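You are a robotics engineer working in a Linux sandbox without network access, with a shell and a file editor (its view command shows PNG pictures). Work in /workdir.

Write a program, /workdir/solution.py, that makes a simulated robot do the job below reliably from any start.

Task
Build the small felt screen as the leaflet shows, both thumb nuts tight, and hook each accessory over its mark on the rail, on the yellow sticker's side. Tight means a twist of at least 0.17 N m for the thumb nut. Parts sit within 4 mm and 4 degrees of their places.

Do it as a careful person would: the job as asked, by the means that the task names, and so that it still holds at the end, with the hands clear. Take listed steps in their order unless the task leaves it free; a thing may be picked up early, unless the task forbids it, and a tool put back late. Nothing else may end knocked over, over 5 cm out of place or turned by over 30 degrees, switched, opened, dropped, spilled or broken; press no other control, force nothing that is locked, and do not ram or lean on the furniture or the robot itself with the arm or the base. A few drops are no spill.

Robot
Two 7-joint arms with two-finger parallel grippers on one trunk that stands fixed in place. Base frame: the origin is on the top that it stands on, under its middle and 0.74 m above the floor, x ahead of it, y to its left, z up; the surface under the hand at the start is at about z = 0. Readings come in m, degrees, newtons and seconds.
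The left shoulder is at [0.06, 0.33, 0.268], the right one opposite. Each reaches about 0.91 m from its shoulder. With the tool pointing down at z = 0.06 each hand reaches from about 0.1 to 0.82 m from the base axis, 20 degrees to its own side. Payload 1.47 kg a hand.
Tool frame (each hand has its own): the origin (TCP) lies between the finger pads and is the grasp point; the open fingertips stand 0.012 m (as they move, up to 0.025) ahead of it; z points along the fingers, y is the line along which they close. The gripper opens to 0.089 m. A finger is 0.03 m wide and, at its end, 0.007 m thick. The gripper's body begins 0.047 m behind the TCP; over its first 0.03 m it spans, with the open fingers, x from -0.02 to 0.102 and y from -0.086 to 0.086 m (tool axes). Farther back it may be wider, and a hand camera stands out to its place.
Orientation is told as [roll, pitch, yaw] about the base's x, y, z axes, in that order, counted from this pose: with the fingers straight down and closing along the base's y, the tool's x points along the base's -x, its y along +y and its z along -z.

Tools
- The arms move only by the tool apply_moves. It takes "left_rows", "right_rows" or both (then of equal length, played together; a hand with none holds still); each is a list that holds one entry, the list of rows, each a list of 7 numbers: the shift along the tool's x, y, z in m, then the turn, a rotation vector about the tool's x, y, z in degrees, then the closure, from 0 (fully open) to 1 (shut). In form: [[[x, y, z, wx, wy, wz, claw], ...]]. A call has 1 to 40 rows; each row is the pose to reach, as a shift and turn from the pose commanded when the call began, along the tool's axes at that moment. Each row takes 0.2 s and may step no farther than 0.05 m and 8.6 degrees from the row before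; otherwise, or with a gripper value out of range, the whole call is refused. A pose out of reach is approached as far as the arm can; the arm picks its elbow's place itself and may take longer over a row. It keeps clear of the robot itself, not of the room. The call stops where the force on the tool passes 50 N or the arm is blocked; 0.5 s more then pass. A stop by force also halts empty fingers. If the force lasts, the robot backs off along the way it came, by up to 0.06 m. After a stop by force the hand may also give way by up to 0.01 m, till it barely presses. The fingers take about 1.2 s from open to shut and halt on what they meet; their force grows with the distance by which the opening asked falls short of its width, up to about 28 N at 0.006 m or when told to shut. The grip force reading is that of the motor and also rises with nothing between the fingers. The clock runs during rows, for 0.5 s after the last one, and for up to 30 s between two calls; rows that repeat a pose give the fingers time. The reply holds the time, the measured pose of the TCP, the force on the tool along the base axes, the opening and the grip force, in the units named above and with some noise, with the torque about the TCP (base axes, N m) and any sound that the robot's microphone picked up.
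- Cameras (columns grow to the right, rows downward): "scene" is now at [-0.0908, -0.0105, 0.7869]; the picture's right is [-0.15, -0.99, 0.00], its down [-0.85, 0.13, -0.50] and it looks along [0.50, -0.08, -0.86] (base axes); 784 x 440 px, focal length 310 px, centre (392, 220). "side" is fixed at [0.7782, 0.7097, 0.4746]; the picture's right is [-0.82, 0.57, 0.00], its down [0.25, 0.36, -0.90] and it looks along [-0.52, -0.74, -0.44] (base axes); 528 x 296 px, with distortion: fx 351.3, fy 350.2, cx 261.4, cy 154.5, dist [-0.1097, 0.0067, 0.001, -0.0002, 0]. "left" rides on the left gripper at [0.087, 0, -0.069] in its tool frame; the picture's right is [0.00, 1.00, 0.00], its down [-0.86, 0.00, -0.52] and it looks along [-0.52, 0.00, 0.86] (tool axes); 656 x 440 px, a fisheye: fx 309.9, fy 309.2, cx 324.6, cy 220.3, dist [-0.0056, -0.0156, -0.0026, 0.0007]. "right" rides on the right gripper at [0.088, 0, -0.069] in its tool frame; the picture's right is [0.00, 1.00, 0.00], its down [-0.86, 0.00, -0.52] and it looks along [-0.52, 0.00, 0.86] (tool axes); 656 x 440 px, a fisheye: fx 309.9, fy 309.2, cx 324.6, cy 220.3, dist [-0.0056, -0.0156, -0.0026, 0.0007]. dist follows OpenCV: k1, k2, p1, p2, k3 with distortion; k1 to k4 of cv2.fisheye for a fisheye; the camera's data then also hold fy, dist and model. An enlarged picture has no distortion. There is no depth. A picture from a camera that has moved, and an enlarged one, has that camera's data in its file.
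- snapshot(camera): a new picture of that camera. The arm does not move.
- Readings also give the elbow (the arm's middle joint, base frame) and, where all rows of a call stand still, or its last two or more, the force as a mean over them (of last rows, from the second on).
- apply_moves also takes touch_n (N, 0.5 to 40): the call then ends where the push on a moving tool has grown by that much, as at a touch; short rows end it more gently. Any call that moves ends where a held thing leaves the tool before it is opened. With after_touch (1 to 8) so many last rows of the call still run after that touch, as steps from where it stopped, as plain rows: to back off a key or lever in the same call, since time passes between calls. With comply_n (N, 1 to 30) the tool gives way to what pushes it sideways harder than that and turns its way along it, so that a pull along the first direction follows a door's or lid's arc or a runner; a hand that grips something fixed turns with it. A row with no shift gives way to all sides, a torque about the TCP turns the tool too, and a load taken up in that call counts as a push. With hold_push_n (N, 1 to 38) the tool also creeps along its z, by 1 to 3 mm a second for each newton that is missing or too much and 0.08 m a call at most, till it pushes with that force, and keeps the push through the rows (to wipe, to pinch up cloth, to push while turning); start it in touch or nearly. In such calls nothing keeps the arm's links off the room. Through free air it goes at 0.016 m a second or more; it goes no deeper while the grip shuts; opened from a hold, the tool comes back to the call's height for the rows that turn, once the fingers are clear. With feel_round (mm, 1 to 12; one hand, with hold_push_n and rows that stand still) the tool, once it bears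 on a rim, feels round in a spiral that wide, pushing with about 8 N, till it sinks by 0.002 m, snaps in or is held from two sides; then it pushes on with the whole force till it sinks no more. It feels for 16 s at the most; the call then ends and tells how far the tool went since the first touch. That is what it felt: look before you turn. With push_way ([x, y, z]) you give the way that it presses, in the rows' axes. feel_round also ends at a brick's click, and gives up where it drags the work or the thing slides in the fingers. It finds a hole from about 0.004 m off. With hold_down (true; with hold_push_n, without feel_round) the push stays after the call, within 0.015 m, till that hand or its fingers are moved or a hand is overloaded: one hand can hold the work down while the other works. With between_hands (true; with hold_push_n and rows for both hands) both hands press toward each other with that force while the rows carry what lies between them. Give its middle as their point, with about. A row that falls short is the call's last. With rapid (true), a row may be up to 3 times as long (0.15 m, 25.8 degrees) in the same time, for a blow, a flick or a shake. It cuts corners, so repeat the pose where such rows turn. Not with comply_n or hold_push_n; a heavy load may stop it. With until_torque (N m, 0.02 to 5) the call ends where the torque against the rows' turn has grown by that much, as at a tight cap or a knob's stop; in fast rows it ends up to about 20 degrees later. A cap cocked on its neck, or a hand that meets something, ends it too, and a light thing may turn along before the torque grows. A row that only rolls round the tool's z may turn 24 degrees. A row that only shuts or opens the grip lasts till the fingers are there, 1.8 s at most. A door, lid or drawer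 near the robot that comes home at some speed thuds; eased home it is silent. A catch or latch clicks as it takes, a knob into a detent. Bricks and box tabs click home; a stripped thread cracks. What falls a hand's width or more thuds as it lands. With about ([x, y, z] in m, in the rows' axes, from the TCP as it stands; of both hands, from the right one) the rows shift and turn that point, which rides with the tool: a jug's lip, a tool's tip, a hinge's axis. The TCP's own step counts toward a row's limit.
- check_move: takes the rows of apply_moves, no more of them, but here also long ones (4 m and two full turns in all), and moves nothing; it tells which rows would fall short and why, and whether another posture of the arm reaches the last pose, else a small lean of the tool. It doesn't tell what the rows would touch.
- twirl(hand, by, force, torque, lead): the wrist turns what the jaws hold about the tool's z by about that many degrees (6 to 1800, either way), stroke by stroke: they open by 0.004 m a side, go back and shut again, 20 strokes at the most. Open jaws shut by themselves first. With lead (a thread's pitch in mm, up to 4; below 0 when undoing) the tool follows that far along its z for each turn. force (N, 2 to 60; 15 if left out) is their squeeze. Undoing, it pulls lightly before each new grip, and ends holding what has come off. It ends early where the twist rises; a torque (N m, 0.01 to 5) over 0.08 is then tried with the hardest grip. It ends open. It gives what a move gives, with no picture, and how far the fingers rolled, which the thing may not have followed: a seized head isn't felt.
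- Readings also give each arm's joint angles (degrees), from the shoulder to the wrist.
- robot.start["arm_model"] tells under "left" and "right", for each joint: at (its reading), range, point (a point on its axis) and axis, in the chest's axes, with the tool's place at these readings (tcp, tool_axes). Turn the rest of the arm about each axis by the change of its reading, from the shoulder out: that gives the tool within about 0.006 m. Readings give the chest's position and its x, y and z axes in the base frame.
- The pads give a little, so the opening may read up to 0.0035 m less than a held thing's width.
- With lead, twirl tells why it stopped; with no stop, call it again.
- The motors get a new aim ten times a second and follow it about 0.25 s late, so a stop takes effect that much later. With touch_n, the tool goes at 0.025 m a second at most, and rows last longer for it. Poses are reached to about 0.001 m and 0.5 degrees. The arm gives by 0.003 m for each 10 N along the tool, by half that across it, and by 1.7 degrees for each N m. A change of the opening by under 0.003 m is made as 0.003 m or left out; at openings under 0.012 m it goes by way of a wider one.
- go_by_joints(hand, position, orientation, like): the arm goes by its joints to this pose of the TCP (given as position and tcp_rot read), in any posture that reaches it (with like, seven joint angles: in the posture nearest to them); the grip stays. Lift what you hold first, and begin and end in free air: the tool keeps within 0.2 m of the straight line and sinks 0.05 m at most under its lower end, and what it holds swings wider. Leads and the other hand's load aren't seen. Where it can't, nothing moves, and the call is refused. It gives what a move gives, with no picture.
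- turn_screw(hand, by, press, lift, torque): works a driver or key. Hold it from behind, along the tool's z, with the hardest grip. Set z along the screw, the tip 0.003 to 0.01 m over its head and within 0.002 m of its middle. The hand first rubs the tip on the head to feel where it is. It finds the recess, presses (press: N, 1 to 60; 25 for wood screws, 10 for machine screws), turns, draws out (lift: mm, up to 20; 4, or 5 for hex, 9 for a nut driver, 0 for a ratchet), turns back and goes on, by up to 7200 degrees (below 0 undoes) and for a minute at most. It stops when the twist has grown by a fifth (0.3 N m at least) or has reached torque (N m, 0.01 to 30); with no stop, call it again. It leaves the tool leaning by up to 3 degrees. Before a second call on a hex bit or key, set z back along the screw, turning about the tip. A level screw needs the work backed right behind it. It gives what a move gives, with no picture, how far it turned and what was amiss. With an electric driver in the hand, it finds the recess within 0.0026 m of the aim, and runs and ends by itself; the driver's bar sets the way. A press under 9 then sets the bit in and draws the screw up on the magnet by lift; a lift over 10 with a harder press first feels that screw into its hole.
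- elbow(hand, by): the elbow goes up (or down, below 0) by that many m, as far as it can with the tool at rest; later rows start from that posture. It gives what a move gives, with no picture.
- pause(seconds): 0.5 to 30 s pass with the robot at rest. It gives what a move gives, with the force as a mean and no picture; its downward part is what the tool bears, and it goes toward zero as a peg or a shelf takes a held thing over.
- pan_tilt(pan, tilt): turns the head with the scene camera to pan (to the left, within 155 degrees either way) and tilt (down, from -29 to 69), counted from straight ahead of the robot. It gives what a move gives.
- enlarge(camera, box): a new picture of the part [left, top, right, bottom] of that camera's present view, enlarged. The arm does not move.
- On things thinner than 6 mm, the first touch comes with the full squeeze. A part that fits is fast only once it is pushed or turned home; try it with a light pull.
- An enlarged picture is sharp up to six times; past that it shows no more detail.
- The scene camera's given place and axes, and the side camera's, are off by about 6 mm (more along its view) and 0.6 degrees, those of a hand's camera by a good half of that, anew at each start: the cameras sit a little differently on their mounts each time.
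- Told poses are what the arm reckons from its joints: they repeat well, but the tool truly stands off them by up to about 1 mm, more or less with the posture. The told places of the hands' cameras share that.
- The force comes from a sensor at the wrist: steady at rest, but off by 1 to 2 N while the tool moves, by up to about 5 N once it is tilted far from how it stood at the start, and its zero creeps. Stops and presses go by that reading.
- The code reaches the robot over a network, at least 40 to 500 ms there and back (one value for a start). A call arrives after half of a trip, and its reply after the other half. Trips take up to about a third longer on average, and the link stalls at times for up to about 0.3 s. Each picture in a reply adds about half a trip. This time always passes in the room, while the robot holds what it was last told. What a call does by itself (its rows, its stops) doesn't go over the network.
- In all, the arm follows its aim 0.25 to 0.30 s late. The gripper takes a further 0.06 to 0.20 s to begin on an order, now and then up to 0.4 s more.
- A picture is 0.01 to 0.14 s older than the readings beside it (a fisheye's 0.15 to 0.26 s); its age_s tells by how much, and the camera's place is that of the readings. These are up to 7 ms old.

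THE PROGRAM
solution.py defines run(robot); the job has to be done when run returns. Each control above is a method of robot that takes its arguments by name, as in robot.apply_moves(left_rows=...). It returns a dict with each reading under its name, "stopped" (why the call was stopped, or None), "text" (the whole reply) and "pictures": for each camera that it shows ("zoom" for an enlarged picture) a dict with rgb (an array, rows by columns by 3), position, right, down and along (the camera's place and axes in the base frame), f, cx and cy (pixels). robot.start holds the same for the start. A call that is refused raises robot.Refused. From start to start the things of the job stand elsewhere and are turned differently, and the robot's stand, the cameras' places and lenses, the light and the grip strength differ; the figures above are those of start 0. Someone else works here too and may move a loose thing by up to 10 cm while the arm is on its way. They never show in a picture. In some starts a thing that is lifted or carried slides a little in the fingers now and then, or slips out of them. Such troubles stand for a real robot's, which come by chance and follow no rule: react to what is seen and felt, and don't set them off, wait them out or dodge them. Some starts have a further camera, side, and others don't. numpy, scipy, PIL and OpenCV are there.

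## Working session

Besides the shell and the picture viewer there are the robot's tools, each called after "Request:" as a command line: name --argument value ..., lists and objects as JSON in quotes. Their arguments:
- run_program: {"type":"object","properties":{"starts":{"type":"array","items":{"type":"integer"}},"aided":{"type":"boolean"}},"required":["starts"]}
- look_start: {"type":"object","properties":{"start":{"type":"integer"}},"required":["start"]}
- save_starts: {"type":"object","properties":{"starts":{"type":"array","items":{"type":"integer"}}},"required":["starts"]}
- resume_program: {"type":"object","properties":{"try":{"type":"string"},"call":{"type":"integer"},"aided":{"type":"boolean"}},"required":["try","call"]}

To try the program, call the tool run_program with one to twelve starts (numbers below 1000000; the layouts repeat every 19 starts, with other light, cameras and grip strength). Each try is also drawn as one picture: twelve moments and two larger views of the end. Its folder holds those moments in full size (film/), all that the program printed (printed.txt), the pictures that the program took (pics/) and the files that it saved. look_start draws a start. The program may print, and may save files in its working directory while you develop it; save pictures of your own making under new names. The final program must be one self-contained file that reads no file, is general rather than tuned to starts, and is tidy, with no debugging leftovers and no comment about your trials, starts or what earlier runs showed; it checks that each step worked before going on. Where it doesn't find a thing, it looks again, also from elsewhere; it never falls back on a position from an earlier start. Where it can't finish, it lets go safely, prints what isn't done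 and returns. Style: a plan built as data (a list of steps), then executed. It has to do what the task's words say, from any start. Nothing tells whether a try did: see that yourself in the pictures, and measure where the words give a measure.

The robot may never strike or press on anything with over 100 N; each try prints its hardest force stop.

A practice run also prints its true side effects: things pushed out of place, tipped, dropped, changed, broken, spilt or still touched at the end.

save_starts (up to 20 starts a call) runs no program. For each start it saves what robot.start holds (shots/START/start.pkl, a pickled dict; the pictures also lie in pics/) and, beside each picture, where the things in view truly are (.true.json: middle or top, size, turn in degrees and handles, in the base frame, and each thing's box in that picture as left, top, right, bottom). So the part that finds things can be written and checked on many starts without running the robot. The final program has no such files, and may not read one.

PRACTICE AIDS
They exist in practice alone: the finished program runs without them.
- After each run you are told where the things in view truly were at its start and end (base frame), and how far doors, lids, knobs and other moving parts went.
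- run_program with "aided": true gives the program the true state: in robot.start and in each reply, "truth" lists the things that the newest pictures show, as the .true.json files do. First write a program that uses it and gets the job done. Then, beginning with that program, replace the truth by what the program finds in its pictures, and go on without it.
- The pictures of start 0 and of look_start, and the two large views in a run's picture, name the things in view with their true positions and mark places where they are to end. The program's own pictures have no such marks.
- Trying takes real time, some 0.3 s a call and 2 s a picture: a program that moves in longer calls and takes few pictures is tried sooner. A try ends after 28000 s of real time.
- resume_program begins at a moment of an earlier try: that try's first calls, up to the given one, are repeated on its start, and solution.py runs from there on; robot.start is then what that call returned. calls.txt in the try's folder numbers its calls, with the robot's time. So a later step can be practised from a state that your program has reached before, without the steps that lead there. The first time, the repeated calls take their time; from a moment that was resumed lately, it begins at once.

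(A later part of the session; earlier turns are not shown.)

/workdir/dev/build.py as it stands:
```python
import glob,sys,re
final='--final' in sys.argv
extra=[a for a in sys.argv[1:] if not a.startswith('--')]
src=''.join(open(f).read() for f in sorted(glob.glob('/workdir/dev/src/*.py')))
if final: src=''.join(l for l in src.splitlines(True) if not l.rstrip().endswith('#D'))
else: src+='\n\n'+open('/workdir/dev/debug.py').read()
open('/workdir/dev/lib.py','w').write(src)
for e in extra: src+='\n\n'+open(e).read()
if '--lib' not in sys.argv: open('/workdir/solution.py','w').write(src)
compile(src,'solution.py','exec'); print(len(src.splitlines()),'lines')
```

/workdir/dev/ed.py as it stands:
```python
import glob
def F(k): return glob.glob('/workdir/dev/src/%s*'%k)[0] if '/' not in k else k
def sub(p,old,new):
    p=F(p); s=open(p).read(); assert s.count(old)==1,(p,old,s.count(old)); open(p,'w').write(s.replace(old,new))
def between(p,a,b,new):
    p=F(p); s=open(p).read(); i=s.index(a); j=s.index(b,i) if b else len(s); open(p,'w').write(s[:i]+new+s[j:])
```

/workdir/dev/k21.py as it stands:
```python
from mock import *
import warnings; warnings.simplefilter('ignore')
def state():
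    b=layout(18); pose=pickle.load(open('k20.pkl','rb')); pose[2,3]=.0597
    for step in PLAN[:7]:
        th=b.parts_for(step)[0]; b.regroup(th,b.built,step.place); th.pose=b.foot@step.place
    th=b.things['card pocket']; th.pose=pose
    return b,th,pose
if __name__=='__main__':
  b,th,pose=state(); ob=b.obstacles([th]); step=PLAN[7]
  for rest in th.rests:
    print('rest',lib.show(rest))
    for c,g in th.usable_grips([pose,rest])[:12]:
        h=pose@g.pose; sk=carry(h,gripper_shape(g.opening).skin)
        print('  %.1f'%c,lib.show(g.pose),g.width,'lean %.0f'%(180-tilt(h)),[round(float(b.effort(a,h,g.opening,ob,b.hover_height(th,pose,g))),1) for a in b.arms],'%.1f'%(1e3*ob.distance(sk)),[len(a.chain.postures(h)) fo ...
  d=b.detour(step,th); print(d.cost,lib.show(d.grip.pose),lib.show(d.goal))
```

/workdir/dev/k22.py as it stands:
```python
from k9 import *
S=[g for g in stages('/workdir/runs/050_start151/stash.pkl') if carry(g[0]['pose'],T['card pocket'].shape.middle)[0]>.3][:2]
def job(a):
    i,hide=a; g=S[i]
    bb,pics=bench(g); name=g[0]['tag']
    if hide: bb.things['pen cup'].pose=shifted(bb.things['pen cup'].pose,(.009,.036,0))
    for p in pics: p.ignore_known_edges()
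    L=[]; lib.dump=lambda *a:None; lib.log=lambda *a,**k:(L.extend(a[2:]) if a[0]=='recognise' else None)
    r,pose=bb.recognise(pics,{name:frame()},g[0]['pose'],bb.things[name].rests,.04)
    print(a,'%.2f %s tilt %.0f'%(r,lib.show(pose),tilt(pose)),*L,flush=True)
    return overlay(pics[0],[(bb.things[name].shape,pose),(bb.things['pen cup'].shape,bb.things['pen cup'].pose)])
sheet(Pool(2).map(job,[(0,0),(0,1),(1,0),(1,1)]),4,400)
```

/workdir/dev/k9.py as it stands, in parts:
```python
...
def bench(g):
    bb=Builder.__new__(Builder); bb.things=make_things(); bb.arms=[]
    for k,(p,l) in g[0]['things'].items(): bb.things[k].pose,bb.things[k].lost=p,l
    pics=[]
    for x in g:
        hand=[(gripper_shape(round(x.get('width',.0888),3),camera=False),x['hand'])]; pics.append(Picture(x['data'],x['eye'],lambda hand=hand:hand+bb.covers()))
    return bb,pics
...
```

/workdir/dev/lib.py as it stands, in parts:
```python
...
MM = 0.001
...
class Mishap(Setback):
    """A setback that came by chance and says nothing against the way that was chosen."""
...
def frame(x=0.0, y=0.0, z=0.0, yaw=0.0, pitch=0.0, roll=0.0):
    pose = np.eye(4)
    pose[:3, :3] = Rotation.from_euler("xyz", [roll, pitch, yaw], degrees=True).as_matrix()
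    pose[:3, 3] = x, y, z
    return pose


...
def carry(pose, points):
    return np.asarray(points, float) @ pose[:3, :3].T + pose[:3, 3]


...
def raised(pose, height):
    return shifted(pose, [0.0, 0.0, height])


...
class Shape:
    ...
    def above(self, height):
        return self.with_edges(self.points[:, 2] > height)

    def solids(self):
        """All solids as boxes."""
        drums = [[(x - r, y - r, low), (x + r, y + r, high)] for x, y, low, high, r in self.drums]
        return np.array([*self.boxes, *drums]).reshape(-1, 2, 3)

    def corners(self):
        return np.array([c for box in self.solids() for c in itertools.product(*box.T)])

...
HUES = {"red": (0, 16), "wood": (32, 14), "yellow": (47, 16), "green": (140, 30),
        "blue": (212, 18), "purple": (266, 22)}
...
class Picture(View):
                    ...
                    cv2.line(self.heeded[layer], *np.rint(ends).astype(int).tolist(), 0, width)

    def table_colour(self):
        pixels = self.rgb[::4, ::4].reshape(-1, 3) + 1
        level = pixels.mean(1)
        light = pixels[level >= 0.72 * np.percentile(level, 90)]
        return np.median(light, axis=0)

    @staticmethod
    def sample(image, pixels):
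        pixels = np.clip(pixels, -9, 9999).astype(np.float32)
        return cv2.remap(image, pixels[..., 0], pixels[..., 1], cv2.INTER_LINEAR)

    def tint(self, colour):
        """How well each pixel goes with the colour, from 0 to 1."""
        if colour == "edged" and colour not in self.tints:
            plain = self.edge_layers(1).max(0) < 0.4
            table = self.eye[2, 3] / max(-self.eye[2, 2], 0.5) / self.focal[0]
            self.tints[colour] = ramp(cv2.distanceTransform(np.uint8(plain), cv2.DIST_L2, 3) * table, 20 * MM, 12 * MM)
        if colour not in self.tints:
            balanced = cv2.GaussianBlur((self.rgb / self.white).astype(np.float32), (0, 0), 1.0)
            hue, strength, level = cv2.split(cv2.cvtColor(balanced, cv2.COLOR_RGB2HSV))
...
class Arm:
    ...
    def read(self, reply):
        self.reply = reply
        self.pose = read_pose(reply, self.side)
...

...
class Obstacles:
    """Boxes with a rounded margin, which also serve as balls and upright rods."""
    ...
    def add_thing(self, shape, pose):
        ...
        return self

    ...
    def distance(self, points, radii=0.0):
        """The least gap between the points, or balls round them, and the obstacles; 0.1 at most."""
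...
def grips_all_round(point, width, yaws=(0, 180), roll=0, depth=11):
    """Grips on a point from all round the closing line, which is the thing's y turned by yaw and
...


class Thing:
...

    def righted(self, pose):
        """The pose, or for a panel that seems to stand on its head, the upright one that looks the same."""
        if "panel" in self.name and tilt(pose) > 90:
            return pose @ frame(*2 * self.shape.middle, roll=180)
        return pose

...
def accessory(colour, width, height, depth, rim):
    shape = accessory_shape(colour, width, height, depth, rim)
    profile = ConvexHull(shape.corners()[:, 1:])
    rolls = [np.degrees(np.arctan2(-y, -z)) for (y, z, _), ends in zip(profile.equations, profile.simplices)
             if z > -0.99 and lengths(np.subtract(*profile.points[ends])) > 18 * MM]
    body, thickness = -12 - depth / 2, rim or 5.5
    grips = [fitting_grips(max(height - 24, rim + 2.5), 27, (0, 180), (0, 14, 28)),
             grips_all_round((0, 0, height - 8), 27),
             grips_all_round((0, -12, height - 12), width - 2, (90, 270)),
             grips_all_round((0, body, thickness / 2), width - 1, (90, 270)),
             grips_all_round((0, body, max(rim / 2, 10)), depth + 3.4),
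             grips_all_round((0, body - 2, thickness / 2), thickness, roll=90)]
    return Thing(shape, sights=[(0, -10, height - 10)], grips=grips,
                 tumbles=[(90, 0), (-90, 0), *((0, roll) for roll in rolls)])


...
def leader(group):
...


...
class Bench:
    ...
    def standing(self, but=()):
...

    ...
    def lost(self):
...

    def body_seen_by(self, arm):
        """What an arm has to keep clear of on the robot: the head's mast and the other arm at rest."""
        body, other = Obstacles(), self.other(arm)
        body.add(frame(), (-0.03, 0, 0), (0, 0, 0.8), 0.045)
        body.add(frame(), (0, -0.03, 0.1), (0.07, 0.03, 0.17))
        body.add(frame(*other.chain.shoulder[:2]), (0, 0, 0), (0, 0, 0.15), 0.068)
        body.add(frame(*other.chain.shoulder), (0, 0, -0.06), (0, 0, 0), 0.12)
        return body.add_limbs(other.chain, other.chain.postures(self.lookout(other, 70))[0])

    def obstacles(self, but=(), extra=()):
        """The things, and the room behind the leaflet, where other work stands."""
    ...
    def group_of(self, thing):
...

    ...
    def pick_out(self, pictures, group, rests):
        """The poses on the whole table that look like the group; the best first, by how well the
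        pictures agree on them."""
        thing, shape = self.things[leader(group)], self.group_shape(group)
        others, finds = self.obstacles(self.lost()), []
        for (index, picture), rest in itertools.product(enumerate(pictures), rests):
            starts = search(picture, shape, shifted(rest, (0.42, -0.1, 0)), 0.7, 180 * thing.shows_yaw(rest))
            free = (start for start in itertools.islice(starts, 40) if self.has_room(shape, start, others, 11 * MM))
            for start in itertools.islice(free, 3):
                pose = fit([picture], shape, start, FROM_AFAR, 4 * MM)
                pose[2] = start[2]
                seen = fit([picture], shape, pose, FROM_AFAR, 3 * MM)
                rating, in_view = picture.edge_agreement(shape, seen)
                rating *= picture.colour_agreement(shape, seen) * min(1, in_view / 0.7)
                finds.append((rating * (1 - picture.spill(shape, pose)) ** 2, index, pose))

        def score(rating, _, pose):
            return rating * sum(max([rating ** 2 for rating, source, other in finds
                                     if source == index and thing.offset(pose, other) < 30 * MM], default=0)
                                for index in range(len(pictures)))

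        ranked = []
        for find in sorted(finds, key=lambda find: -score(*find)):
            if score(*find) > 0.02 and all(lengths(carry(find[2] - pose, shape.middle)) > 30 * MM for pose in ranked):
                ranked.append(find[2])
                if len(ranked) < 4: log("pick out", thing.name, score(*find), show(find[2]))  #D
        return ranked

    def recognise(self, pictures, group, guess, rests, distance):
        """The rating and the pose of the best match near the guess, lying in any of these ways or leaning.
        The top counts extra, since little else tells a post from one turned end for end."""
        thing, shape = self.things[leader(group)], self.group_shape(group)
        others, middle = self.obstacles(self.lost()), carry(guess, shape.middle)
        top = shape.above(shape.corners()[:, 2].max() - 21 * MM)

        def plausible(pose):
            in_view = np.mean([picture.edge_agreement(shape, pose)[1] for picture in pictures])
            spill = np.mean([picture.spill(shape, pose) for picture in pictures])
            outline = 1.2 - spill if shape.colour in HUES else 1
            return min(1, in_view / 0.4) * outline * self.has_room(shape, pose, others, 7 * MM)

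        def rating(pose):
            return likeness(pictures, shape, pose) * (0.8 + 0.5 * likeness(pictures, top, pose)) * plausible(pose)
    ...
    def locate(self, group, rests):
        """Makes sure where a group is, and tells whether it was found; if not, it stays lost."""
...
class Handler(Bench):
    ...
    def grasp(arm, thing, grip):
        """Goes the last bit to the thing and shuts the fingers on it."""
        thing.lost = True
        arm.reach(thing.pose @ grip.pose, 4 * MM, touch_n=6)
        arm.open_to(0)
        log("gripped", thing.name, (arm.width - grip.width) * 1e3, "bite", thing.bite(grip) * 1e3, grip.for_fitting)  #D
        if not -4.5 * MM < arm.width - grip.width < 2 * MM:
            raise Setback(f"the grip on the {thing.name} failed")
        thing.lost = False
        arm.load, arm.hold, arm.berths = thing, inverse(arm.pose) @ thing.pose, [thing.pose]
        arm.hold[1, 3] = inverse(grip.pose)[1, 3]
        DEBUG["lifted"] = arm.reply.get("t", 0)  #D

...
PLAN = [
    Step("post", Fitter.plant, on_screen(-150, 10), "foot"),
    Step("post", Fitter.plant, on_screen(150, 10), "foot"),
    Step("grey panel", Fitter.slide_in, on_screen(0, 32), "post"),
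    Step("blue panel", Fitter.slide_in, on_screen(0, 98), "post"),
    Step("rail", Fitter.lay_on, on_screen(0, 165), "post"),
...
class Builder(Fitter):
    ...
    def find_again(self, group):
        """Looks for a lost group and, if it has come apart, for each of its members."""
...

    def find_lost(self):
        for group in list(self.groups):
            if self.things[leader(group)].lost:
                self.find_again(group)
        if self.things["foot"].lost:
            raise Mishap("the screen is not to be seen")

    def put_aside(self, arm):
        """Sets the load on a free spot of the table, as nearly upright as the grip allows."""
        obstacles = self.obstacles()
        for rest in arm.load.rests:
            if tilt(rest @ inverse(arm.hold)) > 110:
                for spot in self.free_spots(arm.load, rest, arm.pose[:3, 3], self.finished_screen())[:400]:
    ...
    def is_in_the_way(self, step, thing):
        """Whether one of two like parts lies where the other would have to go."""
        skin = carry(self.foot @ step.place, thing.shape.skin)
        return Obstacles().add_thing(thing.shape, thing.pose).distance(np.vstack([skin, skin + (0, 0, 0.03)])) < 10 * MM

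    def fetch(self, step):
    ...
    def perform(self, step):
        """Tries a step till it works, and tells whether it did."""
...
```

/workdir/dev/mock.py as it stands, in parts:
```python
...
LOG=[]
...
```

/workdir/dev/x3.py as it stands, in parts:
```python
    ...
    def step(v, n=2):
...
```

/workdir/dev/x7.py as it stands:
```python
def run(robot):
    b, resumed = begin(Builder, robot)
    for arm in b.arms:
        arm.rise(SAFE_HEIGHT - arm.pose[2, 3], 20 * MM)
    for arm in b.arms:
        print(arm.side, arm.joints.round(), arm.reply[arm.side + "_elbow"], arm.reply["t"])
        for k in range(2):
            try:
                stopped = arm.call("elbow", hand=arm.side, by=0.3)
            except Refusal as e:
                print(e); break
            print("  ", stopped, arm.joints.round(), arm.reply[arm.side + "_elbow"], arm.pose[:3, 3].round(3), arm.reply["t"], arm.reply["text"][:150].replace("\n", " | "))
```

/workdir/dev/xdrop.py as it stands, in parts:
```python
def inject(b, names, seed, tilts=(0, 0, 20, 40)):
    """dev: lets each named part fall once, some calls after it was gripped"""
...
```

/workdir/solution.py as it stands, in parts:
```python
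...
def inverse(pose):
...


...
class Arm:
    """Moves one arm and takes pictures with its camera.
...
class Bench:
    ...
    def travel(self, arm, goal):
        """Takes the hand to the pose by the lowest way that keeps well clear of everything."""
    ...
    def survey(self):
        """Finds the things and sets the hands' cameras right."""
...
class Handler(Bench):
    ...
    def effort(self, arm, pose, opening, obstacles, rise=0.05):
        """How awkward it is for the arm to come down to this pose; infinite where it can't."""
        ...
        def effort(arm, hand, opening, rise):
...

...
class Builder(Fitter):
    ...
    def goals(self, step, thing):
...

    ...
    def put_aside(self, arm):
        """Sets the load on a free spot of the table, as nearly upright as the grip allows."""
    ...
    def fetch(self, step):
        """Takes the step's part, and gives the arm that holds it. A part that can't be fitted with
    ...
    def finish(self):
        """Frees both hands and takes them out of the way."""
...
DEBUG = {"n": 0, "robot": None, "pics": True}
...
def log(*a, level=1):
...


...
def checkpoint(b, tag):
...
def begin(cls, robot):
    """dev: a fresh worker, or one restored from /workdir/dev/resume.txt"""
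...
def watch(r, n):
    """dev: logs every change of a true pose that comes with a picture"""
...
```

View /workdir/dev/t.png

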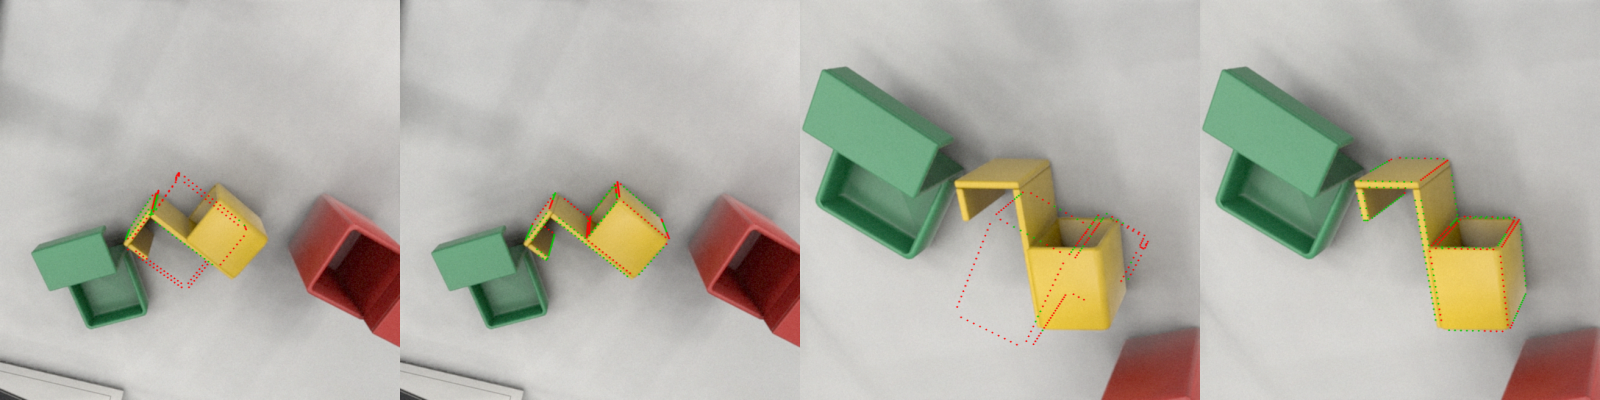

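```bash
cd /workdir/dev && python3 - <<'E'
from ed import *
sub('45','''grips_all_round((0, -12, height - 12), width - 2, (90, 270))''','''grips_all_round((0, -12, height - 12), width - 1, (90, 270))''')
sub('60','''        if not -4.5 * MM < arm.width - grip.width < 2 * MM:''','''        if not -4.5 * MM < arm.width - grip.width < (2 if grip.for_fitting else 4) * MM:''')
sub('50','''    def body_seen_by(self, arm):''','''    def loose(self):
        """The parts that stand by themselves on the table."""
        return [thing for thing in self.standing(self.lost()) if thing.grips and len(self.group_of(thing)) == 1]

    def body_seen_by(self, arm):''')
sub('50','''        others, finds = self.obstacles(self.lost()), []
''','''        finds = []
''')
sub('50','''if self.has_room(shape, start, others, 11 * MM))''','''if has_room(start))''')
sub('50','''        finds = []
''','''        has_room, finds = self.room_test(shape, 11 * MM), []
''')
sub('50','''        others, middle = self.obstacles(self.lost()), carry(guess, shape.middle)
        top = shape.above(shape.corners()[:, 2].max() - 21 * MM)
''','''        others, has_room = self.obstacles(self.lost()), self.room_test(shape, 7 * MM)
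        middle, top = carry(guess, shape.middle), shape.above(shape.corners()[:, 2].max() - 21 * MM)
''')
sub('50','''outline * self.has_room(shape, pose, others, 7 * MM)''','''outline * has_room(pose)''')
sub('50','''    @staticmethod
    def has_room(shape, pose, others, overlap):
        """Whether the shape at the pose reaches no deeper than overlap into other things, and isn't one of them."""
        return (others.distance(carry(pose, shape.skin)) > -overlap
                and others.distance(carry(pose, shape.solids().mean(1))) > -3.5 * MM)
''','''    def room_test(self, shape, overlap):
        """A test of whether the shape at a pose reaches no deeper than overlap into other things, and isn't
        one of them. A coloured part can't be mistaken for a loose one, and may have pushed it aside."""
        others = self.obstacles(self.lost() + (self.loose() if shape.colour in HUES else []))
        return lambda pose: (others.distance(carry(pose, shape.skin)) > -overlap
                             and others.distance(carry(pose, shape.solids().mean(1))) > -3.5 * MM)
''')
sub('70','''    def find_lost(self):
        for group in list(self.groups):
            if self.things[leader(group)].lost:
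                self.find_again(group)
        if self.things["foot"].lost:
            raise Mishap("the screen is not to be seen")
''','''    def find_lost(self):
        """Looks for all that is lost, and then for loose parts that a find may have pushed aside."""
        sought = self.lost()
        for group in list(self.groups):
            if self.things[leader(group)].lost:
                self.find_again(group)
        if self.things["foot"].lost:
            raise Mishap("the screen is not to be seen")
        for found, other in itertools.product(sought, self.loose()):
            if not found.lost and other not in sought and found.gap_to(other.shape, other.pose) < 2 * MM:
                self.locate(self.group_of(other), other.rests)
''')
sub('70','''        skin = carry(self.foot @ step.place, thing.shape.skin)
        return Obstacles().add_thing(thing.shape, thing.pose).distance(np.vstack([skin, skin + (0, 0, 0.03)])) < 10 * MM
''','''        return any(thing.gap_to(thing.shape, raised(self.foot @ step.place, height)) < 10 * MM for height in (0, 0.03))
''')
sub('45','''    def righted(self, pose):''','''    def gap_to(self, shape, pose):
        return Obstacles().add_thing(self.shape, self.pose).distance(carry(pose, shape.skin))

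    def righted(self, pose):''')
E
cd .. && python3 dev/build.py --lib >/dev/null; cd dev; sed -i 's/bb.things=make_things(); bb.arms=\[\]$/bb.things=make_things(); bb.arms=[]; bb.groups=[{k:frame()} for k in bb.things]/' k9.py; timeout 200 python3 k22.py; grep -n "has_room" src/*.py | cut -c1-140
python3 - <<'E'
import cv2,glob,os,numpy as np
rows=[]
for s,col in((157,'purple'),(158,'green')):
    fs=sorted(glob.glob('/workdir/runs/048_start%d/pics/*.png'%s),key=lambda f:int(os.path.basename(f).split('_')[0]))
    print(s,' '.join(os.path.basename(f)[:-4].replace('_zoom','z').replace('_right','r').replace('_left','l') for f in fs[-46:]))
    fs=fs[-38:-14] if s==157 else fs[-28:-4]
    ims=[]
    for f in fs:
        im=cv2.resize(cv2.imread(f),(200,200)); im=np.clip(im*1.3,0,255).astype(np.uint8); cv2.putText(im,os.path.basename(f)[:-4],(5,16),0,.5,(0,0,255),2); ims.append(im)
    rows+=[np.hstack(ims[i:i+8]) for i in range(0,24,8)]
cv2.imwrite('/workdir/dev/t.png',np.vstack(rows))
E
```

```text
(0, 0) 0.70 (447.7 248.0 25.2 | -17.14 89.96 -131.36) tilt 90 0.24:2 0.17:0 0.11L65 0.70L90 0.22L90 0.13L90 0.11L138 0.22L180 0.22L179 0.23L2 0.64L90
(0, 1) 0.70 (447.7 248.0 25.2 | -1.42 89.96 -115.66) tilt 90 0.24:2 0.16:0 0.11:65 0.70:90 0.20L90 0.14:90 0.11:138 0.17:180 0.20L90 0.24L2 0.67L90
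(1, 0) 0.83 (448.1 247.5 25.5 | 69.37 89.97 -45.30) tilt 90 0.20:0 0.17L65 0.83L90 0.21L90 0.23L90 0.16L138 0.22L180 0.28L179 0.79L90
(1, 1) 0.83 (448.1 247.5 25.5 | 66.76 89.97 -47.89) tilt 90 0.20:0 0.16:65 0.83:90 0.24:90 0.21L90 0.16:138 0.23:180 0.26L90 0.80L90
src/50_bench.py:235:        has_room, finds = self.room_test(shape, 11 * MM), []
src/50_bench.py:238:            free = (start for start in itertools.islice(starts, 40) if has_room(start))
src/50_bench.py:263:        others, has_room = self.obstacles(self.lost()), self.room_test(shape, 7 * MM)
src/50_bench.py:270:            return min(1, in_view / 0.4) * outline * has_room(pose)
157 720z 721l 730z 731l 736z 739z 750z 751l 753z 754l 765z 766l 770z 771l 783r 787r 790r 793r 796r 800r 805z 808z 820z 823z 830z 831l 833z 834l 844z 845l 955z 958z 967l 976l 979l 984l 988z 993z 1022z 1026z 1038z 1039l 1041z 1042l 1052z 1053l
158 1155z 1156l 1166z 1167l 1178z 1182z 1194z 1195l 1198z 1199l 1208z 1209l 1233z 1236z 1247z 1248r 1251z 1252r 1261z 1262r 1287z 1290z 1302z 1303r 1305z 1306r 1315z 1316r 1319z 1320r 1323r 1326r 1329r 1332r 1335r 1338r 1341z 1345z 1357z 1361z 1370z 1371l 1374z 1375l 1385z 1386l
```

View /workdir/dev/t.png

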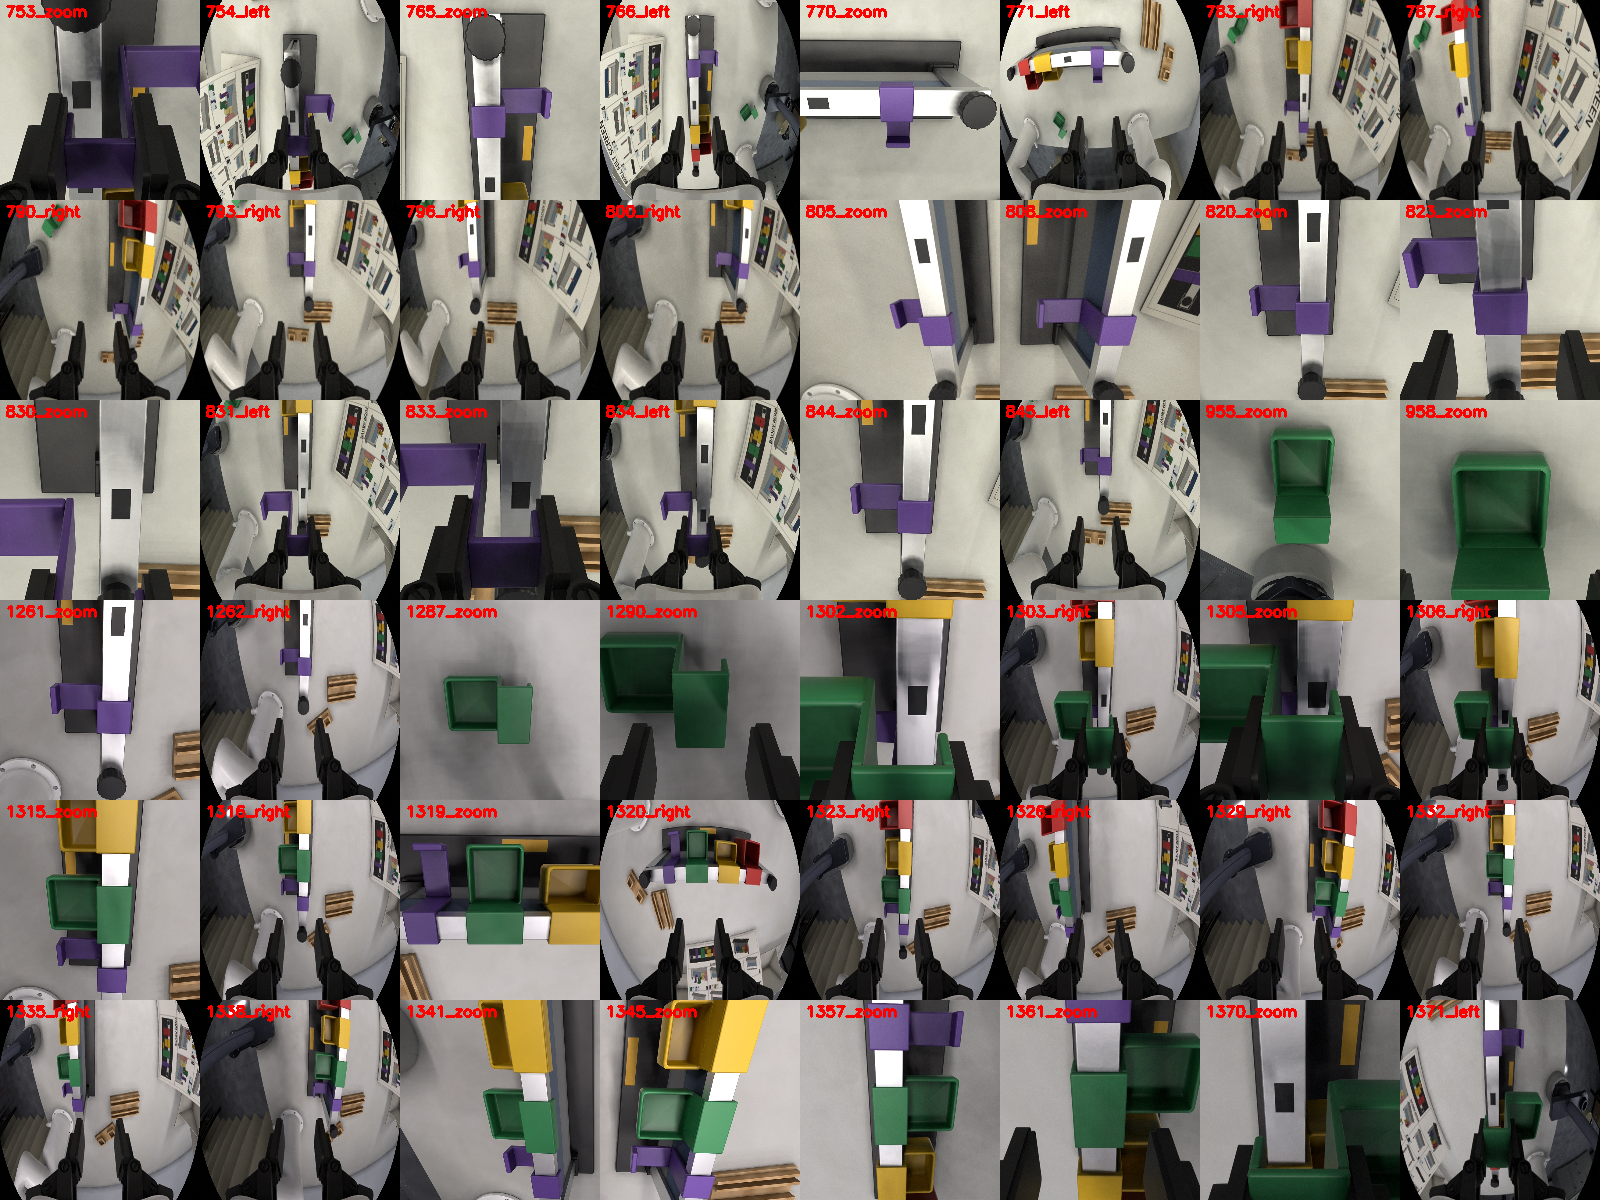

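```bash
cd /workdir/dev && cat > chk.py <<'E'
import numpy as np,sys
# per start: foot x y yaw; two posts; grey; blue; rail; cup; pocket; dish; hook; two nuts (x y in mm)
def check(text):
  for line in text.strip().splitlines():
    v=list(map(float,line.split())); s=int(v[0]); f=np.array(v[1:3]); P=np.array(v[4:]).reshape(-1,2)
    best=None
    for yaw in v[3]+np.linspace(-.5,.5,11):
        a=np.radians(yaw); R=np.array([[np.cos(a),np.sin(a)],[-np.sin(a),np.cos(a)]]); L=(P-f)@R.T
        want=np.array([(np.sign(L[0,0])*150,12.5),(np.sign(L[1,0])*150,12.5),(0,12.5),(0,12.5),(0,12.5),(-96,-8.2),(-32,-3.2),(32,-11.2),(96,-11.7),(np.sign(L[9,0])*150,12.5),(np.sign(L[10,0])*150,12.5)])
        d=L-want; c=(d[:2,1]**2).sum()
        if best is None or c<best[0]: best=c,d
    d=best[1]; print(s,'max %.1f |'%np.linalg.norm(d,axis=1).max(),' '.join('%+.0f,%+.0f'%tuple(x) for x in d))
if __name__=='__main__': check(sys.stdin.read())
E
python3 chk.py <<'E'
150 317 39 -88 334 -110 325 190 330 39 330 40 330 40 307 136 314 71 308 9 311 -58 334 -110 325 190
152 315 -2 -94 316 -153 338 147 327 -3 327 -3 327 -2 316 95 315 30 302 -33 297 -96 338 147 316 -153
153 329 -377 -91 340 -528 343 -227 341 -377 342 -377 342 -377 324 -282 328 -346 319 -409 318 -473 340 -528 343 -227
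154 403 -203 -45 306 -88 517 -301 412 -195 412 -194 411 -194 331 -140 379 -182 419 -233 463 -278 517 -301 306 -88
155 280 -33 -94 281 -183 303 115 292 -34 292 -33 293 -33 281 62 281 0 268 -64 263 -127 281 -183 303 115
156 207 -43 119 269 -180 123 82 196 -49 196 -50 196 -51 258 -125 224 -71 200 -11 169 43 270 -180 123 82
157 347 -35 -93 350 -186 368 114 359 -36 359 -35 360 -35 347 62 347 -3 335 -66 332 -130 350 -186 368 114
158 231 -66 -98 222 -216 266 81 244 -68 244 -67 244 -68 239 29 234 -34 217 -96 208 -159 221 -216 266 81
159 272 -54 61 334 83 189 -179 261 -48 261 -48 261 -49 231 -141 258 -83 296 -30 327 25 189 -179 334 83
160 189 40 -99 177 -110 225 186 201 39 201 39 201 37 198 136 192 72 174 9 164 -54 225 186 177 -110
161 236 -55 -120 171 -191 321 68 247 -61 247 -61 247 -61 279 30 251 -27 212 -78 180 -134 321 68 171 -191
E
grep -h "CONFIRM" ../runs/04[67]*/log.txt | grep -E "cup|pocket|dish|hook" | awk '{print $2,$3,$4,$5}' | sort -k4 -n | tail -n 8
```

```text
150 max 2.9 | -1,+0 -1,-0 +0,+0 -1,+1 -1,+1 -1,+1 -0,+1 -2,+1 +1,+3 -1,+0 -1,-0
152 max 2.2 | +1,-0 -0,-0 +0,-0 +0,-0 -1,-1 -1,+2 +0,+1 -0,+1 -1,+1 -0,-0 +1,-0
153 max 2.4 | +1,+0 -0,-0 -0,-1 -0,+0 -0,+0 +1,+2 +1,+2 +0,+2 +0,+2 +1,+0 -0,-0
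154 max 1.7 | +0,-1 -0,-0 +1,-0 -0,+0 -1,-0 +1,+1 +0,+1 +1,+1 -0,+2 -0,-0 +0,-1
155 max 2.5 | -0,-1 +1,-0 +0,-0 -1,-1 -1,+0 +1,+2 -1,+2 -0,+2 -1,+2 -0,-1 +1,-0
156 max 3.9 | +0,-0 +0,+0 +0,+0 -1,+1 -2,+1 -0,+4 -1,+2 -1,+2 -2,+3 -0,-1 +0,+0
157 max 2.6 | +1,-1 +0,-0 +0,-0 -1,-1 -1,+0 -1,+2 +0,+1 -0,+1 -0,+2 +1,-1 +0,-0
158 max 2.6 | -0,+1 -1,+1 +0,+1 -1,+1 +0,+1 +1,+2 -0,+1 -0,+2 -1,+3 -0,-0 -1,+1
159 max 1.9 | -0,-0 +0,-1 -0,+0 -0,+0 -1,-0 +0,+2 -0,+1 +1,+2 -0,+2 +0,-1 -0,-0
160 max 2.2 | -0,-0 +0,-0 -1,-0 -1,-0 +1,-0 -0,+2 -0,+1 +1,+1 +1,+2 +0,-0 -0,-0
161 max 2.9 | +0,-1 +1,-1 -0,+0 -0,+0 -0,+0 +1,+3 +0,+2 -0,+2 +0,+3 +1,-1 +0,-1
card pocket 0.71 1.86
headset hook 0.52 1.86
pen cup 0.68 1.87
clip dish 0.67 1.91
clip dish 0.6 2.03
pen cup 0.65 2.05
pen cup 0.68 2.11
card pocket 0.72 2.14
```

```bash
cd /workdir/dev && cat xcfg.py xdrop.py; timeout 400 python3 mock.py 3 9 16 | tail -n 3 | cut -c1-200; timeout 100 python3 - <<'E'
from k21 import *
b,th,pose=state(); th.lost=True; b.things['headset hook'].pose=frame(.16,.2,0); LOG.clear()
calls=[]; plain=b.locate; b.locate=lambda g,r:(calls.append(list(g)),plain(g,r))[1]
b.find_lost(); print(calls)
b,th,pose=state(); th.lost=True; LOG.clear()
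print(b.perform(PLAN[7])); print('\n'.join(l[:120] for l in LOG if l.startswith(('TAKE','SETBACK','set down','gripped'))))
E
```

```text
SEED, UNTIL, CALLS, COUNT = 7, 11, (1, 22), 2
KINDS = ["post", "post", "grey panel", "blue panel", "rail", "nut", "nut", "pen cup", "card pocket", "clip dish", "headset hook"]
def inject(b, names, seed, tilts=(0, 0, 20, 40)):
    """dev: lets each named part fall once, some calls after it was gripped"""
    rng = np.random.default_rng(seed)
    plan = {n: int(rng.integers(*CALLS)) for n in names}
    plain, busy = Arm.call, []
    def call(arm, control, **k):
        stopped = plain(arm, control, **k)
        name = arm.load and next((n for n in plan if arm.load.name.endswith(n)), None)
        if name and not busy and control != "twirl":
            plan[name] -= 1
            if plan[name] <= 0:
                del plan[name]; busy.append(1)
                try:
                    thing, arm.load = arm.load, None
                    lean = rng.choice(tilts) * (carry(arm.pose @ arm.hold, thing.shape.corners())[:, 2].min() > 0.06)
                    if lean:
                        axis = [1, 0] if "panel" not in name and name != "rail" and rng.uniform() < .5 else [0, 1] if "panel" not in name and name != "rail" else [1, 0]
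                        arm.move(arm.aim @ nudge(np.r_[0, 0, 0, np.radians(lean) * rng.choice([-1, 1]) * np.array(axis), 0]))
                    log("NOTE DROP", thing.name, "lean", lean, show(arm.pose @ arm.hold))
                    arm.open_to(arm.width + 14 * MM); arm.closure = 1.0
                    arm.load = thing
                    arm.play(np.zeros((3, 6)))
                finally:
                    busy.clear()
        return stopped
    Arm.call = call


def run(robot):
    b, resumed = begin(Builder, robot)
    watch(robot.start, 0)
    seed = int(DEBUG["start"]["pictures"]["right"]["rgb"].astype(int).sum() % 100000 + SEED)
    inject(b, list(np.random.default_rng(seed).choice(KINDS, COUNT, replace=False)), seed, (0,))
    try:
        if not resumed:
            b.survey(); checkpoint(b, "survey")
        for k, step in enumerate(PLAN[:UNTIL]):
            if k < len(b.built) - 1: continue
            if not b.perform(step): break
            checkpoint(b, "step%d" % k)
        b.finish()
    except Setback as e:
        log("SETBACK final", str(e))
    evaluate(b)
 3 ok  11s 233 por:0.0 por:0.0 pal:0.5 par:4.2 ral:0.5 nur:1.4 nul:13. nur:0.9 pol:1.5 cul:1.3 hol:1.6 dil:1.3
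 9 ok  15s ['post holder'] por:0.0 por:1.0 par:0.0 par:0.0 ral:0.5 nur:0.9 nur:7.4 nur:1.2 por:2.3 cul:1.3 hor:1.4 dil:6.9 dir:1.3
16 ok   4s 106 por:0.0 por:0.0 pal:0.1 pal:1.9 ral:0.5 nul:0.9 nul:0.9 por:2.5 cul:1.3 hol:2.0 dil:1.3
[['card pocket'], ['headset hook']]
True
TAKE card pocket left 13.753 (0.0 6.0 47.0 | 90.00 90.00 0.00)
gripped card pocket 0.0 bite 30.5 False
set down card pocket (0.0 -6.0 0.0 | 0.00 -0.00 -0.00) [0.0, 0.0, 0.0]
TAKE card pocket right 9.914 (0.0 -1.6 62.0 | -180.00 -60.00 -90.00)
gripped card pocket 0.0 bite 39.084 False
set down card pocket (0.0 0.0 -6.0 | 0.00 0.00 0.00) [0.0, 0.0, 0.0]
TAKE card pocket left 1.535 (0.0 0.0 69.0 | 180.00 0.00 -0.00)
gripped card pocket 0.0 bite 24.0 True
```

```bash
cd /workdir/dev && sed -n '1,/^def run/p' xdrop.py | sed '$d' > x7.py && cat >> x7.py <<'E'
CALLS = (1, 5)
def run(robot):
    import time
    t0 = time.time()
    b, resumed = begin(Builder, robot)
    watch(robot.start, 0)
    seed = int(DEBUG["start"]["pictures"]["right"]["rgb"].astype(int).sum() % 100000 + 11)
    rng = np.random.default_rng(seed)
    loose = rng.uniform() < 0.62
    log("NOTE mode", "loose" if loose else "build")
    plain = Arm.call
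    def timed(arm, control, **k):
        if time.time() - t0 > 2250: raise TimeoutError
        return plain(arm, control, **k)
    Arm.call = timed
    try:
        b.survey(); checkpoint(b, "survey")
        if loose:
            def install(step, tries):
                arm = next((arm for arm in b.arms if arm.load), None)
                if arm: b.put_aside(arm)
                arm = b.fetch(step)
                goal = min(b.goals(step, arm.load), key=lambda g: b.effort(arm, g @ inverse(arm.hold), arm.width + 13 * MM, b.obstacles(), 0.05))
                b.travel(arm, raised(goal @ inverse(arm.hold), 0.03))
                b.put_aside(arm)
            b.install, b.confirm = install, lambda *a: None
            for k in [*rng.permutation([7, 8, 9, 10, 5]), *rng.permutation([7, 8, 9, 10])]:
                Arm.call = timed
                inject(b, [PLAN[k].part], seed + int(k) + b.robot.n, (0, 0, 20))
                ok = b.perform(PLAN[k])
                log("NOTE RESULT", PLAN[k].part, ok, int(time.time() - t0))
                checkpoint(b, "n%d" % b.robot.n)
                if not ok: b.finish()
        else:
            inject(b, ["post", "grey panel", "blue panel", "rail"], seed, (0,))
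            for k, step in enumerate(PLAN[:5]):
                ok = b.perform(step)
                log("NOTE RESULT", step.part, ok, int(time.time() - t0))
                if not ok: break
                checkpoint(b, "step%d" % k)
    except TimeoutError:
        log("NOTE time up")
    except Setback as e:
        log("SETBACK final", str(e))
E
cd .. && python3 dev/build.py dev/x7.py && python3 -c "import ast;ast.parse(open('solution.py').read())" && grep -n "^def inject\|^def run\|^CALLS" solution.py; cat dev/resume.txt; rm -rf dev/src_v8; cp -r dev/src dev/src_v8
```

```text
2537 lines
2330:def run(robot):
2466:def inject(b, names, seed, tilts=(0, 0, 20, 40)):
2494:CALLS = (1, 5)
2495:def run(robot):
```

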